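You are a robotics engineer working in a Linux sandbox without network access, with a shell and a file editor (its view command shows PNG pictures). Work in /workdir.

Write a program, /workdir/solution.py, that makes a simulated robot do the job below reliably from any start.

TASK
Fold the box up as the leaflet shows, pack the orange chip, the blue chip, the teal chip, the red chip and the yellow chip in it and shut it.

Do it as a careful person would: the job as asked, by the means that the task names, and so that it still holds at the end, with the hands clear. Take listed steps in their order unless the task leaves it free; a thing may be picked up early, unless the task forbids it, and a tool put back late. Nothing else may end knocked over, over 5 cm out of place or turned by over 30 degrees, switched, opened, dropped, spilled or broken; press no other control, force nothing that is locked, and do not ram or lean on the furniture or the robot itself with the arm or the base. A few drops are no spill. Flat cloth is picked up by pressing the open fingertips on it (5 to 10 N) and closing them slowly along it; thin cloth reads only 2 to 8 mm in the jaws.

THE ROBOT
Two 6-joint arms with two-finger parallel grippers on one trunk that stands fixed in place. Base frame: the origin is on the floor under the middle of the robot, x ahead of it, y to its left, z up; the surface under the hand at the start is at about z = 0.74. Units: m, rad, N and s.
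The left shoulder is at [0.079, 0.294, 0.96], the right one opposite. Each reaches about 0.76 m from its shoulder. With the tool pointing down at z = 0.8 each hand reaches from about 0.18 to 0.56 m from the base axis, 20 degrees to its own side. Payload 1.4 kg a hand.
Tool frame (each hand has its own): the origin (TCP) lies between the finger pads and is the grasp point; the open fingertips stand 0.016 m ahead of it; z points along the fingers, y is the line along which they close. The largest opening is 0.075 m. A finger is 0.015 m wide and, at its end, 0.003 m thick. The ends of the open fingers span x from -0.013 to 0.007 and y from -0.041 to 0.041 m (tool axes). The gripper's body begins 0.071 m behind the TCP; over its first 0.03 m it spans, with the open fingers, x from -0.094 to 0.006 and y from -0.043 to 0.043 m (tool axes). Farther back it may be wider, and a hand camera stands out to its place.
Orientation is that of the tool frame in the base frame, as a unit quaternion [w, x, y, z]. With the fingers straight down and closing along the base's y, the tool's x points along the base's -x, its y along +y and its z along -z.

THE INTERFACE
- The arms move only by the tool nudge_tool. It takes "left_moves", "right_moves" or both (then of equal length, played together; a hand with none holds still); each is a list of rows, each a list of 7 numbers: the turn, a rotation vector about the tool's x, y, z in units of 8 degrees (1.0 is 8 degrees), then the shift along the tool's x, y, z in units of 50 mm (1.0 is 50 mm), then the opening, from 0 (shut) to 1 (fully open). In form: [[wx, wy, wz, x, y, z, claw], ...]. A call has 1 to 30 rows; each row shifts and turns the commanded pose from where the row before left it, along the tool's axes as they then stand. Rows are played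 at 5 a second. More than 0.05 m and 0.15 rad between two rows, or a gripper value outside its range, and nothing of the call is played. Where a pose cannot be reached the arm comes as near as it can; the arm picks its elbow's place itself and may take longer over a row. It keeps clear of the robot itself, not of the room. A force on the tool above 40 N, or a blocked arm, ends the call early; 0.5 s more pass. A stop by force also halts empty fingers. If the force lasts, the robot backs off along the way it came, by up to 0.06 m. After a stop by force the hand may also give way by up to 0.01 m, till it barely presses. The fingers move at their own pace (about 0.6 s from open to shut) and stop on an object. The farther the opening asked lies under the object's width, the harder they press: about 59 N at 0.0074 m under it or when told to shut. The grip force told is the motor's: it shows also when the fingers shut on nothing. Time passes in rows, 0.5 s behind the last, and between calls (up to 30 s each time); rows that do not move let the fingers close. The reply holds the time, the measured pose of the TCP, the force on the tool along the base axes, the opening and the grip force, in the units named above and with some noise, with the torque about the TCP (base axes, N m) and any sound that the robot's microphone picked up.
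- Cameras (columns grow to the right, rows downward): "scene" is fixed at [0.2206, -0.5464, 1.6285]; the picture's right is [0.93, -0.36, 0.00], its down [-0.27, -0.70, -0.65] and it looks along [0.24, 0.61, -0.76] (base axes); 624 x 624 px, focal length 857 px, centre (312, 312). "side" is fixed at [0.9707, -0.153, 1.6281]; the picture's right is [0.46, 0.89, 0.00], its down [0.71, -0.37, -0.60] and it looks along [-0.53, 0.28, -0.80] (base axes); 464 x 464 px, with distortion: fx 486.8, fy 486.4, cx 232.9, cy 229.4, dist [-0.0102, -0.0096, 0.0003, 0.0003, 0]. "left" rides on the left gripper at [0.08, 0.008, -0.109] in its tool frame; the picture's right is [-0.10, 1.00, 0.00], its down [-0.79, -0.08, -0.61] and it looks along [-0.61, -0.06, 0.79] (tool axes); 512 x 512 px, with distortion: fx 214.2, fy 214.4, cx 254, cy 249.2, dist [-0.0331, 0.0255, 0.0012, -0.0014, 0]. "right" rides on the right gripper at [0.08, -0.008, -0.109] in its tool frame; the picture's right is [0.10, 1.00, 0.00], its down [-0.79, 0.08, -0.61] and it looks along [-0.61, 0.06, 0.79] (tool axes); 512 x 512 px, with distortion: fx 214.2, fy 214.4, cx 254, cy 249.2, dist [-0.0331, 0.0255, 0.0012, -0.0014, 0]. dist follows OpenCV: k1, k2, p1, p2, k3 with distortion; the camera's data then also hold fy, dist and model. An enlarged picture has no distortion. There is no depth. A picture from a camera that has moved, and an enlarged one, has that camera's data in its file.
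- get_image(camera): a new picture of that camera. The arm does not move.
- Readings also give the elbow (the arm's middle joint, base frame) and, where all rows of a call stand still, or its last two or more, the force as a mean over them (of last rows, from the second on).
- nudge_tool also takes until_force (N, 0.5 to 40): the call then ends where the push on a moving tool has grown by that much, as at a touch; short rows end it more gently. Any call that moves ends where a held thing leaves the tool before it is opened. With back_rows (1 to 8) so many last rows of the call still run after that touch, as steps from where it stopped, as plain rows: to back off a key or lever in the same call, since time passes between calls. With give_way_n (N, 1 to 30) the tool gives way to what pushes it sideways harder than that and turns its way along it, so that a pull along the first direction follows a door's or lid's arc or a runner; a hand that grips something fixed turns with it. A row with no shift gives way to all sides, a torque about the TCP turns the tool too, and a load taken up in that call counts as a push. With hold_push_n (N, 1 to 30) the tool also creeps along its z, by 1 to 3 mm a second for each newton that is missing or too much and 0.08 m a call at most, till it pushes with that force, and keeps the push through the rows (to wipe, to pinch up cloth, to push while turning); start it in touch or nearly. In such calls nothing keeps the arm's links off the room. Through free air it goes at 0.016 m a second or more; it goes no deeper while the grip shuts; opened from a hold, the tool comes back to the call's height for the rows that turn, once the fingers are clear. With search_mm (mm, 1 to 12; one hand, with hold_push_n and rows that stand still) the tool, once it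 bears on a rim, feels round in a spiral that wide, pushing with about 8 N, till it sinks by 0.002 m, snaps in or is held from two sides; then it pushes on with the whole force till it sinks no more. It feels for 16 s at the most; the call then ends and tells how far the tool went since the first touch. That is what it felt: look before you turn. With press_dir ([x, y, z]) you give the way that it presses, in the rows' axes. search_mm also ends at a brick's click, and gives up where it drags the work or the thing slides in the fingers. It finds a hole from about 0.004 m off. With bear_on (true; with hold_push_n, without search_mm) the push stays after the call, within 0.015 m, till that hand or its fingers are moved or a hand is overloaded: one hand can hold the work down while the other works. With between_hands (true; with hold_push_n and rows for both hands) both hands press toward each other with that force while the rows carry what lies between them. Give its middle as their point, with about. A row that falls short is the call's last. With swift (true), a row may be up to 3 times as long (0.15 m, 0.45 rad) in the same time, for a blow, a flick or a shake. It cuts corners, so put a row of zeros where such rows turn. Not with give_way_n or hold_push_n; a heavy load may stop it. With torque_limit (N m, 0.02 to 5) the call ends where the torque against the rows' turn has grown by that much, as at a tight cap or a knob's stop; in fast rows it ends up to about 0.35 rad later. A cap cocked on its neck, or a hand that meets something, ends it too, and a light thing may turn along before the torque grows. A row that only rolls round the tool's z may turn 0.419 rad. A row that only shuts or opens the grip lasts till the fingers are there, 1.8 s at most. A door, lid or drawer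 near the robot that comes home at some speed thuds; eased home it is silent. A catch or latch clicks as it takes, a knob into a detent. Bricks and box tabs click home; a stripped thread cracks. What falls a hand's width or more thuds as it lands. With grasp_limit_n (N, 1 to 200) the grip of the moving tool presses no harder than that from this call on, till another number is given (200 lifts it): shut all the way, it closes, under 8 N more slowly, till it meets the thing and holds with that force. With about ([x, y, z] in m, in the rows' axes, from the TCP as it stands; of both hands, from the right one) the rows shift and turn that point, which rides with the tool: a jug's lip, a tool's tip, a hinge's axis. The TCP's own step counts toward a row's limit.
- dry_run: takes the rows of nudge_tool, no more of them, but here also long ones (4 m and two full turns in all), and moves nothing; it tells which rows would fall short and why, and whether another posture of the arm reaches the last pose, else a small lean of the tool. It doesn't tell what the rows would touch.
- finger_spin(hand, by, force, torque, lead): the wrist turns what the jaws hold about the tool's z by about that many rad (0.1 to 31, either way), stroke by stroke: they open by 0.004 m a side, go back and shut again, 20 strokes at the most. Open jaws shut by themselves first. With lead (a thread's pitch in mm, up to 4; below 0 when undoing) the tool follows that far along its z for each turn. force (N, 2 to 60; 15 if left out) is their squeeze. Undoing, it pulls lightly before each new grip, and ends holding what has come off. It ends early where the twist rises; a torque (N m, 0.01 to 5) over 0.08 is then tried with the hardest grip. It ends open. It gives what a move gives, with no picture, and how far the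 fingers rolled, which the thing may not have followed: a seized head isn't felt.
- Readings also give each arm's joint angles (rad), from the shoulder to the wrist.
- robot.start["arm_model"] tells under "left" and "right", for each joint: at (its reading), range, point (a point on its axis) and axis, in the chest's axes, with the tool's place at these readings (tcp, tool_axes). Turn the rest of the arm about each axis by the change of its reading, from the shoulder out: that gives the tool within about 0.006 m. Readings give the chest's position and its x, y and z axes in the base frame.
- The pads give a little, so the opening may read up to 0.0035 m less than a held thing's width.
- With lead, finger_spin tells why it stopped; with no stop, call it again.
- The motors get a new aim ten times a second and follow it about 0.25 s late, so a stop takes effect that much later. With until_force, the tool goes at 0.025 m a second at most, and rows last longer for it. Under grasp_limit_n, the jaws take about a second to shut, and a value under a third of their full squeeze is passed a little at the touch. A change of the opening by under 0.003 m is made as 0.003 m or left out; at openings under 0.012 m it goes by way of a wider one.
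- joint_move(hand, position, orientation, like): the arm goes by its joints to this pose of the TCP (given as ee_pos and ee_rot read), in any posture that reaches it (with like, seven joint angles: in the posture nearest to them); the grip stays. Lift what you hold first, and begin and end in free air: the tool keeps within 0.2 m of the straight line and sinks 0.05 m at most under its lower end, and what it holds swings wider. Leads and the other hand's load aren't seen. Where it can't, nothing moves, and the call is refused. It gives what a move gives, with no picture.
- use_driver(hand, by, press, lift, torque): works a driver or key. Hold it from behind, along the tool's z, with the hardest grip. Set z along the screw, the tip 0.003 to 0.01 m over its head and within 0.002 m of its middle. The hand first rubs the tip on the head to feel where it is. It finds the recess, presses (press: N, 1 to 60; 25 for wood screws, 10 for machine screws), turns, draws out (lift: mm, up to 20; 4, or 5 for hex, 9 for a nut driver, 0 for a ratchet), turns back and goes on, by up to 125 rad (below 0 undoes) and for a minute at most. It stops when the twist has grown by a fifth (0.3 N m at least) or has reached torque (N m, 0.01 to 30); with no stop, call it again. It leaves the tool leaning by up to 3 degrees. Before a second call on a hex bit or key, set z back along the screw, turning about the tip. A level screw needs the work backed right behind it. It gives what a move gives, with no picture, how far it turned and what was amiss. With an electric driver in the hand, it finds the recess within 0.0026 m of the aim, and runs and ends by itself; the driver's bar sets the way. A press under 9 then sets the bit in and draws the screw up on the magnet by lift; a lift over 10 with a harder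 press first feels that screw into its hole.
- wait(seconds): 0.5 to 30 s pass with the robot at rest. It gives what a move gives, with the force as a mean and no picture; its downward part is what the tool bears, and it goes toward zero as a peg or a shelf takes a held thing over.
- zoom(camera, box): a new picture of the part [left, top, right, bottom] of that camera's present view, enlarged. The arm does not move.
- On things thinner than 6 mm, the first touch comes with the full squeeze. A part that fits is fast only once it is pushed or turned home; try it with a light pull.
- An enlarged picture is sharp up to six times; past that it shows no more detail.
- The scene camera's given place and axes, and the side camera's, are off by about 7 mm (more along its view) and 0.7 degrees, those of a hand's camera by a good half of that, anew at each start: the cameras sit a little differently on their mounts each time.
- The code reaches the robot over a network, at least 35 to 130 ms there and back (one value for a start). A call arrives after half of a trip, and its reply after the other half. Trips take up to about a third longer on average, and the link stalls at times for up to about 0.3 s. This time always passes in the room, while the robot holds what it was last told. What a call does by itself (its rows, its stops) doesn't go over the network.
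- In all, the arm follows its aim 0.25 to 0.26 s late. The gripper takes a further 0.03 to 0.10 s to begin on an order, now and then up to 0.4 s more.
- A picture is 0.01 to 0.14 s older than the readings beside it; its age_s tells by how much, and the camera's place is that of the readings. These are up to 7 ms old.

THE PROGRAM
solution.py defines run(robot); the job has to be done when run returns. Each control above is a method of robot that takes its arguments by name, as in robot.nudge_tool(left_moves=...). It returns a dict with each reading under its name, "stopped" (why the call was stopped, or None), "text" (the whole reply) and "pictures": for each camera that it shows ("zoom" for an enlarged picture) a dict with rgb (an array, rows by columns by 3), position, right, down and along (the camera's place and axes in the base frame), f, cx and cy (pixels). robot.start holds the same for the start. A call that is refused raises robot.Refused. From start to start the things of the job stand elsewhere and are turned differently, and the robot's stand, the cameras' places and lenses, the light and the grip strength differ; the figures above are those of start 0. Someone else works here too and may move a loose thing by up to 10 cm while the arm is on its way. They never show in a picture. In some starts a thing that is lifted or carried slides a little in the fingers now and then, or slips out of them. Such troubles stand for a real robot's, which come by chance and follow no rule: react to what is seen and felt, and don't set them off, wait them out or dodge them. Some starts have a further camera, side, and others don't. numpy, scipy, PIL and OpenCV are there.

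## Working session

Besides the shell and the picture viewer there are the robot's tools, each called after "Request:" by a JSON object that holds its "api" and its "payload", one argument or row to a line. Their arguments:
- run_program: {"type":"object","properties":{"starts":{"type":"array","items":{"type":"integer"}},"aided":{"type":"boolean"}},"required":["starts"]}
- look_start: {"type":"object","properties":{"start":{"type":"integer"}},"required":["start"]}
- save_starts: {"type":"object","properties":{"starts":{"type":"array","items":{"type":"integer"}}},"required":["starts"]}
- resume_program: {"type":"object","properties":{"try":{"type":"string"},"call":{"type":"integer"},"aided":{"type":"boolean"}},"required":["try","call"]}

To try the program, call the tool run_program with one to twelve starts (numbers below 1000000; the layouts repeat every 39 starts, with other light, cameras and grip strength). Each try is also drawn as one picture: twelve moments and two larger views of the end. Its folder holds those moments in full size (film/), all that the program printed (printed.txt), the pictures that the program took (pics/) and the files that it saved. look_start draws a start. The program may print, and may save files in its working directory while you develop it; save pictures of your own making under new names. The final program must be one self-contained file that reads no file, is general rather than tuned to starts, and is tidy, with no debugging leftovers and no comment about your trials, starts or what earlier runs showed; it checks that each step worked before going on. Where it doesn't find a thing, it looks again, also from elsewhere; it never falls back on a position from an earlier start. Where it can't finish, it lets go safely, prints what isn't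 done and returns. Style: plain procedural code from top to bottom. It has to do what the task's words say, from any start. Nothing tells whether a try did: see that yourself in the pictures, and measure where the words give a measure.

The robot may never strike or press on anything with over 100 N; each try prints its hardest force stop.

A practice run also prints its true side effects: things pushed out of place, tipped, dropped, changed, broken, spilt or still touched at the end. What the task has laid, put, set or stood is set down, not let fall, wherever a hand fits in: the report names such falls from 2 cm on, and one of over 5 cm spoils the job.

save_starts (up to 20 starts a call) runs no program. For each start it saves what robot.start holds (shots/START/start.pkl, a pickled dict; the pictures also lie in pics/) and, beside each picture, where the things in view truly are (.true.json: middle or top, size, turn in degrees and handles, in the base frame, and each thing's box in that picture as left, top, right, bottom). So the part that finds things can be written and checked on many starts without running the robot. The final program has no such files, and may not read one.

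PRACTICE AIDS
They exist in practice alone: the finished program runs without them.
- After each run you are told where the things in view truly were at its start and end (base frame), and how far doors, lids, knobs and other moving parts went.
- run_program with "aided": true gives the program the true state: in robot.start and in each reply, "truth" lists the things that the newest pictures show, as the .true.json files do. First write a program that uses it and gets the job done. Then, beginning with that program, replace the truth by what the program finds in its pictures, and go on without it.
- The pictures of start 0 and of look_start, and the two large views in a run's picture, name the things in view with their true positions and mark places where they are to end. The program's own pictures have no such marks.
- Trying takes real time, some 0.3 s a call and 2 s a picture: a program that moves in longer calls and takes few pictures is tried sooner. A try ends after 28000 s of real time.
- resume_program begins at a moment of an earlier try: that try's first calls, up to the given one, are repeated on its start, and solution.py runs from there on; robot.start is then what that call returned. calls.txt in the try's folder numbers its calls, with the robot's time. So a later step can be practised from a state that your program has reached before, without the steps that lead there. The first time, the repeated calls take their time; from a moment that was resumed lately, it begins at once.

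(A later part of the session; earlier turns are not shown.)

```bash
cd /workdir; cat > /tmp/a.py <<'E'
import json,glob,pickle,numpy as np
from PIL import Image
for s in range(40):
    th={}
    for f in glob.glob(f'shots/{s}/pics/*.true.json'):
        for t in json.load(open(f))['things']: th[t['name']]=t
    d=pickle.load(open(f'shots/{s}/start.pkl','rb'))
    b=th.get('box'); 
    print(s,'box',b and (b['centre'],b['size'],b['yaw']), 'lid',th.get('box lid',{}).get('centre'), 'L',d['left_ee_pos'],'R',d['right_ee_pos'],'chest',d['chest position'], list(d['pictures']))
    print('    ',[(n[:-5],t['centre'][:2],t['size'],t['yaw']) for n,t in th.items() if 'chip' in n])
    print('    ',[n for n in th if 'chip' not in n and 'box' not in n])
for k in range(4):
    ims=[Image.open(f'shots/{s}/pics/000_scene.png').resize((480,480)) for s in range(k*12,min(40,k*12+12))]
    M=Image.new('RGB',(480*4,480*3))
    for i,im in enumerate(ims): M.paste(im,((i%4)*480,(i//4)*480))
    M.save(f'/tmp/m{k}.png')
E
python3 /tmp/a.py
```

```text
0 box ([0.349, 0.309, 0.741], [0.193, 0.138, 0.003], 124.0) lid [0.201, 0.21, 0.741] L [0.3491, 0.1882, 0.9538] R [0.2815, -0.4281, 0.9811] chest [-0.0001, 0.0001, 0.96] ['scene', 'right', 'left', 'side']
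     [('orange', [0.522, -0.123], [0.05, 0.05, 0.016], 93.0), ('blue', [0.479, -0.033], [0.05, 0.05, 0.016], 88.0), ('teal', [0.434, -0.122], [0.05, 0.05, 0.016], 90.0), ('red', [0.391, -0.032], [0.05, 0.05, 0.016], 94.0), ('yellow', [0.346, -0.122], [0.05, 0.05, 0.016], 87.0)]
     ['blue work shorts']
1 box ([0.409, 0.159, 0.741], [0.193, 0.138, 0.003], -87.0) lid None L [0.3206, 0.0976, 0.9531] R [0.3048, -0.5518, 0.9534] chest [0.0001, -0.0001, 0.9599] ['scene', 'right', 'left', 'side']
     [('orange', [0.575, -0.228], [0.05, 0.05, 0.016], 78.0), ('blue', [0.555, -0.13], [0.05, 0.05, 0.016], 73.0), ('teal', [0.49, -0.205], [0.05, 0.05, 0.016], 75.0), ('red', [0.47, -0.107], [0.05, 0.05, 0.016], 79.0), ('yellow', [0.405, -0.182], [0.05, 0.05, 0.016], 72.0)]
     ['blue work shorts']
2 box ([0.296, 0.239, 0.741], [0.193, 0.138, 0.003], -92.0) lid [0.474, 0.234, 0.741] L [0.344, 0.1946, 0.954] R [0.2726, -0.4441, 0.9935] chest [0.0, -0.0, 0.9601] ['scene', 'right', 'left', 'side']
     [('orange', [0.248, -0.029], [0.05, 0.05, 0.016], -84.0), ('blue', [0.298, -0.116], [0.05, 0.05, 0.016], -89.0), ('teal', [0.336, -0.024], [0.05, 0.05, 0.016], -87.0), ('red', [0.386, -0.111], [0.05, 0.05, 0.016], -83.0), ('yellow', [0.424, -0.018], [0.05, 0.05, 0.016], -90.0)]
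     ['blue work shorts']
3 box ([0.392, 0.213, 0.741], [0.193, 0.138, 0.003], -5.0) lid None L [0.3128, 0.1185, 1.0026] R [0.2562, -0.4634, 1.0022] chest [0.0001, -0.0001, 0.96] ['scene', 'right', 'left', 'side']
     [('orange', [0.501, -0.165], [0.05, 0.05, 0.016], 101.0), ('blue', [0.444, -0.082], [0.05, 0.05, 0.016], 96.0), ('teal', [0.413, -0.177], [0.05, 0.05, 0.016], 98.0), ('red', [0.357, -0.095], [0.05, 0.05, 0.016], 102.0), ('yellow', [0.326, -0.19], [0.05, 0.05, 0.016], 95.0)]
     ['blue work shorts']
4 box ([0.483, 0.149, 0.741], [0.193, 0.138, 0.003], -13.0) lid None L [0.273, 0.0305, 0.954] R [0.3188, -0.2329, 1.025] chest [0.0, 0.0001, 0.9598] ['scene', 'right', 'left', 'side']
     [('orange', [0.401, -0.157], [0.05, 0.05, 0.016], -88.0), ('blue', [0.443, -0.248], [0.05, 0.05, 0.016], -93.0), ('teal', [0.489, -0.159], [0.05, 0.05, 0.016], -91.0), ('red', [0.531, -0.25], [0.05, 0.05, 0.016], -87.0), ('yellow', [0.577, -0.161], [0.05, 0.05, 0.016], -94.0), ('chip ', [0.488, -0.204], [0.18, 0.26, 0.009], -91.0)]
     []
5 box ([0.452, 0.184, 0.741], [0.193, 0.138, 0.003], 2.0) lid None L [0.3614, 0.1643, 0.9536] R [0.354, -0.1761, 0.9542] chest [0.0, -0.0001, 0.9602] ['scene', 'right', 'left', 'side']
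     [('orange', [0.324, -0.088], [0.05, 0.05, 0.016], -94.0), ('blue', [0.356, -0.183], [0.05, 0.05, 0.016], -99.0), ('teal', [0.412, -0.1], [0.05, 0.05, 0.016], -97.0), ('red', [0.444, -0.195], [0.05, 0.05, 0.016], -93.0), ('yellow', [0.499, -0.111], [0.05, 0.05, 0.016], -100.0), ('chip ', [0.406, -0.144], [0.18, 0.26, 0.009], -97.0)]
     ['yellow cloth']
6 box ([0.521, 0.189, 0.741], [0.193, 0.138, 0.003], -17.0) lid None L [0.3207, 0.0923, 0.9541] R [0.2553, -0.4632, 0.9851] chest [0.0001, 0.0, 0.96] ['scene', 'right', 'left', 'side']
     [('orange', [0.39, -0.109], [0.05, 0.05, 0.016], -78.0), ('blue', [0.448, -0.191], [0.05, 0.05, 0.016], -83.0), ('teal', [0.477, -0.095], [0.05, 0.05, 0.016], -81.0), ('red', [0.535, -0.177], [0.05, 0.05, 0.016], -77.0), ('yellow', [0.564, -0.081], [0.05, 0.05, 0.016], -84.0), ('chip ', [0.485, -0.139], [0.18, 0.26, 0.009], -81.0)]
     ['blue work shorts']
7 box ([0.503, 0.311, 0.741], [0.193, 0.138, 0.003], -114.0) lid None L [0.3569, 0.1747, 0.9535] R [0.2696, -0.4425, 0.9823] chest [0.0001, 0.0001, 0.9599] ['scene', 'right', 'left', 'side']
     [('orange', [0.521, -0.088], [0.05, 0.05, 0.016], 107.0), ('blue', [0.457, -0.011], [0.05, 0.05, 0.016], 102.0), ('teal', [0.435, -0.109], [0.05, 0.05, 0.016], 104.0), ('red', [0.371, -0.031], [0.05, 0.05, 0.016], 108.0), ('yellow', [0.349, -0.129], [0.05, 0.05, 0.016], 101.0), ('chip ', [0.424, -0.065], [0.18, 0.26, 0.009], 104.0)]
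     ['blue work shorts']
8 box ([0.414, 0.194, 0.741], [0.193, 0.138, 0.003], -77.0) lid None L [0.3246, 0.0795, 0.9543] R [0.3493, -0.1846, 0.9537] chest [-0.0001, -0.0, 0.9599] ['scene', 'right', 'left', 'side']
     [('orange', [0.332, -0.112], [0.05, 0.05, 0.016], -98.0), ('blue', [0.359, -0.209], [0.05, 0.05, 0.016], -103.0), ('teal', [0.419, -0.128], [0.05, 0.05, 0.016], -101.0), ('red', [0.445, -0.225], [0.05, 0.05, 0.016], -97.0), ('yellow', [0.505, -0.144], [0.05, 0.05, 0.016], -104.0), ('chip ', [0.41, -0.172], [0.18, 0.26, 0.009], -101.0)]
     []
9 box ([0.411, 0.204, 0.741], [0.193, 0.138, 0.003], 15.0) lid None L [0.2631, 0.0741, 0.992] R [0.3107, -0.5464, 0.9539] chest [-0.0, -0.0001, 0.96] ['scene', 'right', 'left', 'side']
     [('orange', [0.607, -0.206], [0.05, 0.05, 0.016], 100.0), ('blue', [0.552, -0.122], [0.05, 0.05, 0.016], 95.0), ('teal', [0.52, -0.217], [0.05, 0.05, 0.016], 97.0), ('red', [0.465, -0.133], [0.05, 0.05, 0.016], 101.0), ('yellow', [0.432, -0.228], [0.05, 0.05, 0.016], 94.0)]
     ['blue work shorts']
10 box ([0.375, 0.153, 0.741], [0.193, 0.138, 0.003], -33.0) lid None L [0.3612, 0.1644, 0.9536] R [0.349, -0.186, 0.954] chest [-0.0002, 0.0001, 0.96] ['scene', 'right', 'left', 'side']
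     [('orange', [0.25, -0.068], [0.05, 0.05, 0.016], -95.0), ('blue', [0.281, -0.164], [0.05, 0.05, 0.016], -100.0), ('teal', [0.337, -0.081], [0.05, 0.05, 0.016], -98.0), ('red', [0.368, -0.176], [0.05, 0.05, 0.016], -94.0), ('yellow', [0.424, -0.094], [0.05, 0.05, 0.016], -101.0), ('chip ', [0.331, -0.126], [0.18, 0.26, 0.009], -98.0)]
     ['yellow cloth']
11 box ([0.516, 0.326, 0.741], [0.193, 0.138, 0.003], -19.0) lid None L [0.3324, 0.2849, 1.0237] R [0.2888, -0.4132, 0.9526] chest [-0.0001, 0.0001, 0.96] ['scene', 'right', 'left', 'side']
     [('orange', [0.418, 0.0], [0.05, 0.05, 0.016], -73.0), ('blue', [0.483, -0.077], [0.05, 0.05, 0.016], -78.0), ('teal', [0.503, 0.021], [0.05, 0.05, 0.016], -76.0), ('red', [0.568, -0.055], [0.05, 0.05, 0.016], -72.0), ('yellow', [0.589, 0.043], [0.05, 0.05, 0.016], -79.0)]
     ['blue work shorts']
12 box ([0.392, 0.09, 0.741], [0.193, 0.138, 0.003], 3.0) lid None L [0.2749, 0.0087, 0.9537] R [0.3387, -0.2666, 0.9536] chest [-0.0002, -0.0, 0.9599] ['scene', 'right', 'left', 'side']
     [('orange', [0.257, -0.189], [0.05, 0.05, 0.016], -89.0), ('blue', [0.297, -0.281], [0.05, 0.05, 0.016], -94.0), ('teal', [0.345, -0.193], [0.05, 0.05, 0.016], -92.0), ('red', [0.385, -0.284], [0.05, 0.05, 0.016], -88.0), ('yellow', [0.433, -0.196], [0.05, 0.05, 0.016], -95.0), ('chip ', [0.343, -0.238], [0.18, 0.26, 0.009], -92.0)]
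     ['yellow cloth']
13 box ([0.506, 0.234, 0.741], [0.193, 0.138, 0.003], -23.0) lid None L [0.3565, 0.1733, 0.9538] R [0.2711, -0.4442, 0.955] chest [-0.0001, 0.0, 0.9601] ['scene', 'right', 'left', 'side']
     [('orange', [0.402, -0.045], [0.05, 0.05, 0.016], -85.0), ('blue', [0.45, -0.133], [0.05, 0.05, 0.016], -90.0), ('teal', [0.49, -0.041], [0.05, 0.05, 0.016], -88.0), ('red', [0.538, -0.13], [0.05, 0.05, 0.016], -84.0), ('yellow', [0.578, -0.038], [0.05, 0.05, 0.016], -91.0)]
     ['blue work shorts']
14 box ([0.336, 0.269, 0.741], [0.193, 0.138, 0.003], -76.0) lid None L [0.3217, 0.2907, 1.0129] R [0.2689, -0.0443, 0.9539] chest [0.0001, 0.0002, 0.9601] ['scene', 'right', 'left', 'side']
     [('orange', [0.272, 0.01], [0.05, 0.05, 0.016], -69.0), ('blue', [0.342, -0.062], [0.05, 0.05, 0.016], -74.0), ('teal', [0.356, 0.037], [0.05, 0.05, 0.016], -72.0), ('red', [0.426, -0.035], [0.05, 0.05, 0.016], -68.0), ('yellow', [0.44, 0.064], [0.05, 0.05, 0.016], -75.0), ('chip ', [0.37, -0.006], [0.18, 0.26, 0.009], -72.0)]
     []
15 box ([0.363, 0.152, 0.741], [0.193, 0.138, 0.003], -73.0) lid None L [0.2577, 0.0899, 1.0184] R [0.3279, -0.2205, 1.0101] chest [0.0, -0.0002, 0.96] ['scene', 'right', 'left', 'side']
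     [('orange', [0.393, -0.148], [0.05, 0.05, 0.016], -90.0), ('blue', [0.432, -0.24], [0.05, 0.05, 0.016], -95.0), ('teal', [0.48, -0.152], [0.05, 0.05, 0.016], -93.0), ('red', [0.519, -0.245], [0.05, 0.05, 0.016], -89.0), ('yellow', [0.568, -0.157], [0.05, 0.05, 0.016], -96.0), ('chip ', [0.478, -0.197], [0.18, 0.26, 0.009], -93.0)]
     ['yellow cloth']
16 box ([0.497, 0.061, 0.741], [0.193, 0.138, 0.003], -55.0) lid None L [0.3264, 0.0719, 0.9542] R [0.3229, -0.2284, 0.9813] chest [-0.0, 0.0001, 0.96] ['scene', 'right', 'left', 'side']
     [('orange', [0.347, -0.197], [0.05, 0.05, 0.016], -89.0), ('blue', [0.389, -0.288], [0.05, 0.05, 0.016], -94.0), ('teal', [0.435, -0.199], [0.05, 0.05, 0.016], -92.0), ('red', [0.477, -0.29], [0.05, 0.05, 0.016], -88.0), ('yellow', [0.523, -0.202], [0.05, 0.05, 0.016], -95.0), ('chip ', [0.434, -0.244], [0.18, 0.26, 0.009], -92.0)]
     []
17 box ([0.369, 0.232, 0.741], [0.193, 0.138, 0.003], -55.0) lid None L [0.2986, 0.1505, 0.9764] R [0.3153, -0.1095, 0.9544] chest [0.0001, 0.0002, 0.96] ['scene', 'right', 'left', 'side']
     [('orange', [0.374, -0.024], [0.05, 0.05, 0.016], -84.0), ('blue', [0.423, -0.112], [0.05, 0.05, 0.016], -89.0), ('teal', [0.462, -0.02], [0.05, 0.05, 0.016], -87.0), ('red', [0.51, -0.108], [0.05, 0.05, 0.016], -83.0), ('yellow', [0.55, -0.016], [0.05, 0.05, 0.016], -90.0), ('chip ', [0.464, -0.065], [0.18, 0.26, 0.009], -87.0)]
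     []
18 box ([0.498, 0.164, 0.741], [0.193, 0.138, 0.003], 22.0) lid [0.43, 0.329, 0.741] L [0.3155, 0.1089, 0.9543] R [0.3139, -0.1185, 0.9987] chest [0.0001, -0.0001, 0.96] ['scene', 'right', 'left', 'side']
     [('orange', [0.365, -0.093], [0.05, 0.05, 0.016], -81.0), ('blue', [0.419, -0.178], [0.05, 0.05, 0.016], -86.0), ('teal', [0.453, -0.083], [0.05, 0.05, 0.016], -84.0), ('red', [0.506, -0.168], [0.05, 0.05, 0.016], -80.0), ('yellow', [0.54, -0.074], [0.05, 0.05, 0.016], -87.0), ('chip ', [0.458, -0.128], [0.18, 0.26, 0.009], -84.0)]
     []
19 box ([0.475, 0.147, 0.741], [0.193, 0.138, 0.003], -33.0) lid None L [0.3165, 0.107, 0.9538] R [0.2959, -0.1553, 0.998] chest [0.0001, 0.0, 0.96] ['scene', 'right', 'left', 'side']
     [('orange', [0.368, -0.144], [0.05, 0.05, 0.016], -85.0), ('blue', [0.415, -0.233], [0.05, 0.05, 0.016], -90.0), ('teal', [0.456, -0.141], [0.05, 0.05, 0.016], -88.0), ('red', [0.503, -0.23], [0.05, 0.05, 0.016], -84.0), ('yellow', [0.544, -0.138], [0.05, 0.05, 0.016], -91.0), ('chip ', [0.458, -0.186], [0.18, 0.26, 0.009], -88.0)]
     []
20 box ([0.483, 0.223, 0.741], [0.193, 0.138, 0.003], -28.0) lid None L [0.3031, 0.1436, 0.98] R [0.3468, -0.4985, 0.9532] chest [0.0, -0.0, 0.9597] ['scene', 'right', 'left', 'side']
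     [('orange', [0.339, -0.042], [0.05, 0.05, 0.016], -80.0), ('blue', [0.394, -0.126], [0.05, 0.05, 0.016], -85.0), ('teal', [0.427, -0.031], [0.05, 0.05, 0.016], -83.0), ('red', [0.481, -0.115], [0.05, 0.05, 0.016], -79.0), ('yellow', [0.514, -0.02], [0.05, 0.05, 0.016], -86.0), ('chip ', [0.432, -0.076], [0.18, 0.26, 0.009], -83.0)]
     ['blue work shorts']
21 box ([0.373, 0.125, 0.741], [0.193, 0.138, 0.003], 35.0) lid None L [0.3257, 0.0767, 0.9539] R [0.344, -0.2574, 0.9539] chest [0.0001, 0.0001, 0.96] ['scene', 'right', 'left', 'side']
     [('orange', [0.225, -0.145], [0.05, 0.05, 0.016], -81.0), ('blue', [0.279, -0.229], [0.05, 0.05, 0.016], -86.0), ('teal', [0.312, -0.135], [0.05, 0.05, 0.016], -84.0), ('red', [0.366, -0.219], [0.05, 0.05, 0.016], -80.0), ('yellow', [0.4, -0.125], [0.05, 0.05, 0.016], -87.0), ('chip ', [0.317, -0.179], [0.18, 0.26, 0.009], -84.0)]
     ['yellow cloth']
22 box ([0.437, 0.172, 0.741], [0.193, 0.138, 0.003], -66.0) lid None L [0.3219, 0.0883, 0.954] R [0.3348, -0.21, 0.9537] chest [-0.0002, 0.0001, 0.9601] ['scene', 'right', 'left', 'side']
     [('orange', [0.663, -0.286], [0.05, 0.05, 0.016], 66.0), ('blue', [0.664, -0.186], [0.05, 0.05, 0.016], 61.0), ('teal', [0.585, -0.246], [0.05, 0.05, 0.016], 63.0), ('red', [0.586, -0.146], [0.05, 0.05, 0.016], 67.0), ('yellow', [0.506, -0.207], [0.05, 0.05, 0.016], 60.0)]
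     []
23 box ([0.495, 0.35, 0.741], [0.193, 0.138, 0.003], -95.0) lid None L [0.32, 0.2866, 0.9537] R [0.295, -0.4016, 0.9511] chest [0.0001, 0.0001, 0.9599] ['scene', 'right', 'left', 'side']
     [('orange', [0.533, -0.023], [0.05, 0.05, 0.016], 70.0), ('blue', [0.527, 0.077], [0.05, 0.05, 0.016], 65.0), ('teal', [0.452, 0.011], [0.05, 0.05, 0.016], 67.0), ('red', [0.446, 0.111], [0.05, 0.05, 0.016], 71.0), ('yellow', [0.371, 0.044], [0.05, 0.05, 0.016], 64.0)]
     ['blue work shorts']
24 box ([0.495, 0.149, 0.741], [0.193, 0.138, 0.003], -34.0) lid None L [0.2617, 0.0828, 0.9911] R [0.294, -0.5619, 0.9545] chest [0.0001, -0.0001, 0.96] ['scene', 'right', 'left', 'side']
     [('orange', [0.427, -0.115], [0.05, 0.05, 0.016], -93.0), ('blue', [0.461, -0.209], [0.05, 0.05, 0.016], -98.0), ('teal', [0.514, -0.124], [0.05, 0.05, 0.016], -96.0), ('red', [0.549, -0.218], [0.05, 0.05, 0.016], -92.0), ('yellow', [0.602, -0.133], [0.05, 0.05, 0.016], -99.0)]
     ['blue work shorts']
25 box ([0.389, 0.245, 0.741], [0.193, 0.138, 0.003], -50.0) lid None L [0.3436, 0.1983, 0.9538] R [0.278, -0.4324, 1.0087] chest [0.0002, -0.0001, 0.9599] ['scene', 'right', 'left', 'side']
     [('orange', [0.562, -0.063], [0.05, 0.05, 0.016], 110.0), ('blue', [0.493, 0.009], [0.05, 0.05, 0.016], 105.0), ('teal', [0.478, -0.09], [0.05, 0.05, 0.016], 107.0), ('red', [0.409, -0.017], [0.05, 0.05, 0.016], 111.0), ('yellow', [0.394, -0.116], [0.05, 0.05, 0.016], 104.0)]
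     []
26 box ([0.46, 0.214, 0.741], [0.193, 0.138, 0.003], -108.0) lid None L [0.343, 0.1961, 0.9537] R [0.2607, -0.0815, 0.9865] chest [-0.0, 0.0001, 0.96] ['scene', 'right', 'left', 'side']
     [('orange', [0.461, 0.008], [0.05, 0.05, 0.016], -179.0), ('blue', [0.369, -0.032], [0.05, 0.05, 0.016], 176.0), ('teal', [0.457, -0.08], [0.05, 0.05, 0.016], 178.0), ('red', [0.365, -0.12], [0.05, 0.05, 0.016], -178.0), ('yellow', [0.453, -0.168], [0.05, 0.05, 0.016], 175.0), ('chip ', [0.412, -0.078], [0.18, 0.26, 0.009], 178.0)]
     []
27 box ([0.279, 0.084, 0.741], [0.193, 0.138, 0.003], -57.0) lid None L [0.272, 0.0259, 0.9904] R [0.3262, -0.2228, 0.9526] chest [0.0002, -0.0001, 0.96] ['scene', 'right', 'left', 'side']
     [('orange', [0.427, -0.226], [0.05, 0.05, 0.016], 99.0), ('blue', [0.373, -0.141], [0.05, 0.05, 0.016], 94.0), ('teal', [0.339, -0.236], [0.05, 0.05, 0.016], 96.0), ('red', [0.286, -0.151], [0.05, 0.05, 0.016], 100.0), ('yellow', [0.252, -0.245], [0.05, 0.05, 0.016], 93.0), ('chip ', [0.334, -0.191], [0.18, 0.26, 0.009], 96.0)]
     []
28 box ([0.434, 0.243, 0.741], [0.193, 0.138, 0.003], 124.0) lid [0.286, 0.145, 0.741] L [0.3152, 0.1105, 0.9542] R [0.2628, -0.4558, 0.9769] chest [-0.0001, -0.0001, 0.9599] ['scene', 'right', 'left', 'side']
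     [('orange', [0.313, -0.092], [0.05, 0.05, 0.016], -87.0), ('blue', [0.357, -0.182], [0.05, 0.05, 0.016], -92.0), ('teal', [0.401, -0.092], [0.05, 0.05, 0.016], -90.0), ('red', [0.445, -0.183], [0.05, 0.05, 0.016], -86.0), ('yellow', [0.489, -0.093], [0.05, 0.05, 0.016], -93.0)]
     ['blue work shorts']
29 box ([0.383, 0.213, 0.741], [0.193, 0.138, 0.003], 169.0) lid [0.348, 0.038, 0.741] L [0.3096, 0.1303, 0.9535] R [0.3842, -0.1931, 0.9541] chest [0.0001, 0.0001, 0.9599] ['scene', 'right', 'left', 'side']
     [('orange', [0.279, -0.145], [0.05, 0.05, 0.016], -83.0), ('blue', [0.329, -0.231], [0.05, 0.05, 0.016], -88.0), ('teal', [0.367, -0.139], [0.05, 0.05, 0.016], -86.0), ('red', [0.417, -0.225], [0.05, 0.05, 0.016], -82.0), ('yellow', [0.455, -0.132], [0.05, 0.05, 0.016], -89.0), ('chip ', [0.37, -0.183], [0.18, 0.26, 0.009], -86.0)]
     []
30 box ([0.344, 0.141, 0.741], [0.193, 0.138, 0.003], 1.0) lid None L [0.2651, 0.0741, 1.012] R [0.3265, -0.2197, 0.954] chest [0.0, 0.0, 0.9599] ['scene', 'right', 'left', 'side']
     [('orange', [0.262, -0.202], [0.05, 0.05, 0.016], -70.0), ('blue', [0.331, -0.274], [0.05, 0.05, 0.016], -75.0), ('teal', [0.346, -0.175], [0.05, 0.05, 0.016], -73.0), ('red', [0.415, -0.248], [0.05, 0.05, 0.016], -69.0), ('yellow', [0.43, -0.149], [0.05, 0.05, 0.016], -76.0), ('chip ', [0.359, -0.218], [0.18, 0.26, 0.009], -73.0)]
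     ['yellow cloth']
31 box ([0.413, 0.164, 0.741], [0.193, 0.138, 0.003], -29.0) lid None L [0.3618, 0.1623, 0.9539] R [0.3614, -0.1592, 0.9537] chest [-0.0002, 0.0001, 0.9599] ['scene', 'right', 'left', 'side']
     [('orange', [0.346, -0.088], [0.05, 0.05, 0.016], -72.0), ('blue', [0.411, -0.164], [0.05, 0.05, 0.016], -77.0), ('teal', [0.431, -0.066], [0.05, 0.05, 0.016], -75.0), ('red', [0.496, -0.142], [0.05, 0.05, 0.016], -71.0), ('yellow', [0.516, -0.044], [0.05, 0.05, 0.016], -78.0), ('chip ', [0.442, -0.109], [0.18, 0.26, 0.009], -75.0)]
     []
32 box ([0.546, 0.211, 0.741], [0.193, 0.138, 0.003], 42.0) lid [0.427, 0.344, 0.741] L [0.3205, 0.0941, 0.954] R [0.3612, -0.1603, 0.9542] chest [0.0, -0.0001, 0.96] ['scene', 'right', 'left', 'side']
     [('orange', [0.43, -0.107], [0.05, 0.05, 0.016], -87.0), ('blue', [0.475, -0.197], [0.05, 0.05, 0.016], -92.0), ('teal', [0.518, -0.107], [0.05, 0.05, 0.016], -90.0), ('red', [0.563, -0.196], [0.05, 0.05, 0.016], -86.0), ('yellow', [0.606, -0.106], [0.05, 0.05, 0.016], -93.0), ('chip ', [0.519, -0.152], [0.18, 0.26, 0.009], -90.0)]
     ['yellow cloth']
33 box ([0.412, 0.277, 0.741], [0.193, 0.138, 0.003], 38.0) lid None L [0.3378, 0.2089, 0.9536] R [0.3195, -0.0975, 0.9542] chest [-0.0, 0.0001, 0.9601] ['scene', 'right', 'left', 'side']
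     [('orange', [0.341, -0.054], [0.05, 0.05, 0.016], -74.0), ('blue', [0.404, -0.132], [0.05, 0.05, 0.016], -79.0), ('teal', [0.427, -0.035], [0.05, 0.05, 0.016], -77.0), ('red', [0.489, -0.113], [0.05, 0.05, 0.016], -73.0), ('yellow', [0.512, -0.015], [0.05, 0.05, 0.016], -80.0), ('chip ', [0.437, -0.079], [0.18, 0.26, 0.009], -77.0)]
     []
34 box ([0.461, 0.201, 0.741], [0.193, 0.138, 0.003], -16.0) lid None L [0.328, 0.222, 0.9898] R [0.3216, -0.0948, 0.9541] chest [0.0, -0.0001, 0.9601] ['scene', 'right', 'left', 'side']
     [('orange', [0.278, -0.008], [0.05, 0.05, 0.016], -92.0), ('blue', [0.313, -0.101], [0.05, 0.05, 0.016], -97.0), ('teal', [0.365, -0.016], [0.05, 0.05, 0.016], -95.0), ('red', [0.401, -0.11], [0.05, 0.05, 0.016], -91.0), ('yellow', [0.453, -0.024], [0.05, 0.05, 0.016], -98.0), ('chip ', [0.361, -0.061], [0.18, 0.26, 0.009], -95.0)]
     []
35 box ([0.501, 0.303, 0.741], [0.193, 0.138, 0.003], 7.0) lid None L [0.3337, 0.2148, 0.9535] R [0.3669, -0.4635, 0.9527] chest [0.0001, 0.0001, 0.9601] ['scene', 'right', 'left', 'side']
     [('orange', [0.437, 0.019], [0.05, 0.05, 0.016], -82.0), ('blue', [0.488, -0.067], [0.05, 0.05, 0.016], -87.0), ('teal', [0.525, 0.026], [0.05, 0.05, 0.016], -85.0), ('red', [0.576, -0.06], [0.05, 0.05, 0.016], -81.0), ('yellow', [0.613, 0.034], [0.05, 0.05, 0.016], -88.0)]
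     ['blue work shorts']
36 box ([0.302, 0.194, 0.741], [0.193, 0.138, 0.003], -97.0) lid [0.479, 0.171, 0.741] L [0.3151, 0.1169, 0.9536] R [0.3528, -0.1781, 0.9541] chest [-0.0, 0.0, 0.96] ['scene', 'right', 'left', 'side']
     [('orange', [0.24, -0.155], [0.05, 0.05, 0.016], -78.0), ('blue', [0.298, -0.237], [0.05, 0.05, 0.016], -83.0), ('teal', [0.327, -0.141], [0.05, 0.05, 0.016], -81.0), ('red', [0.385, -0.222], [0.05, 0.05, 0.016], -77.0), ('yellow', [0.413, -0.126], [0.05, 0.05, 0.016], -84.0), ('chip ', [0.334, -0.185], [0.18, 0.26, 0.009], -81.0)]
     []
37 box ([0.449, 0.077, 0.741], [0.193, 0.138, 0.003], -19.0) lid None L [0.2728, 0.0355, 0.9949] R [0.2858, -0.2734, 0.9535] chest [0.0001, 0.0001, 0.96] ['scene', 'right', 'left', 'side']
     [('orange', [0.282, -0.195], [0.05, 0.05, 0.016], -84.0), ('blue', [0.33, -0.282], [0.05, 0.05, 0.016], -89.0), ('teal', [0.37, -0.19], [0.05, 0.05, 0.016], -87.0), ('red', [0.418, -0.278], [0.05, 0.05, 0.016], -83.0), ('yellow', [0.457, -0.185], [0.05, 0.05, 0.016], -90.0), ('chip ', [0.372, -0.235], [0.18, 0.26, 0.009], -87.0)]
     ['yellow cloth']
38 box ([0.416, 0.146, 0.741], [0.193, 0.138, 0.003], -120.0) lid None L [0.2661, 0.0656, 0.9804] R [0.3404, -0.2002, 0.9538] chest [-0.0, -0.0, 0.9601] ['scene', 'right', 'left', 'side']
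     [('orange', [0.418, -0.17], [0.05, 0.05, 0.016], 86.0), ('blue', [0.385, -0.075], [0.05, 0.05, 0.016], 81.0), ('teal', [0.331, -0.159], [0.05, 0.05, 0.016], 83.0), ('red', [0.298, -0.065], [0.05, 0.05, 0.016], 87.0), ('yellow', [0.243, -0.149], [0.05, 0.05, 0.016], 80.0), ('chip ', [0.336, -0.115], [0.18, 0.26, 0.009], 83.0)]
     ['yellow cloth']
39 box ([0.349, 0.309, 0.741], [0.193, 0.138, 0.003], 124.0) lid [0.201, 0.21, 0.741] L [0.2861, 0.173, 1.0118] R [0.3576, -0.4798, 0.9526] chest [0.0, 0.0001, 0.9599] ['scene', 'right', 'left', 'side']
     [('orange', [0.522, -0.123], [0.05, 0.05, 0.016], 93.0), ('blue', [0.479, -0.033], [0.05, 0.05, 0.016], 88.0), ('teal', [0.434, -0.122], [0.05, 0.05, 0.016], 90.0), ('red', [0.391, -0.032], [0.05, 0.05, 0.016], 94.0), ('yellow', [0.346, -0.122], [0.05, 0.05, 0.016], 87.0)]
     ['blue work shorts', 'yellow cloth']
```

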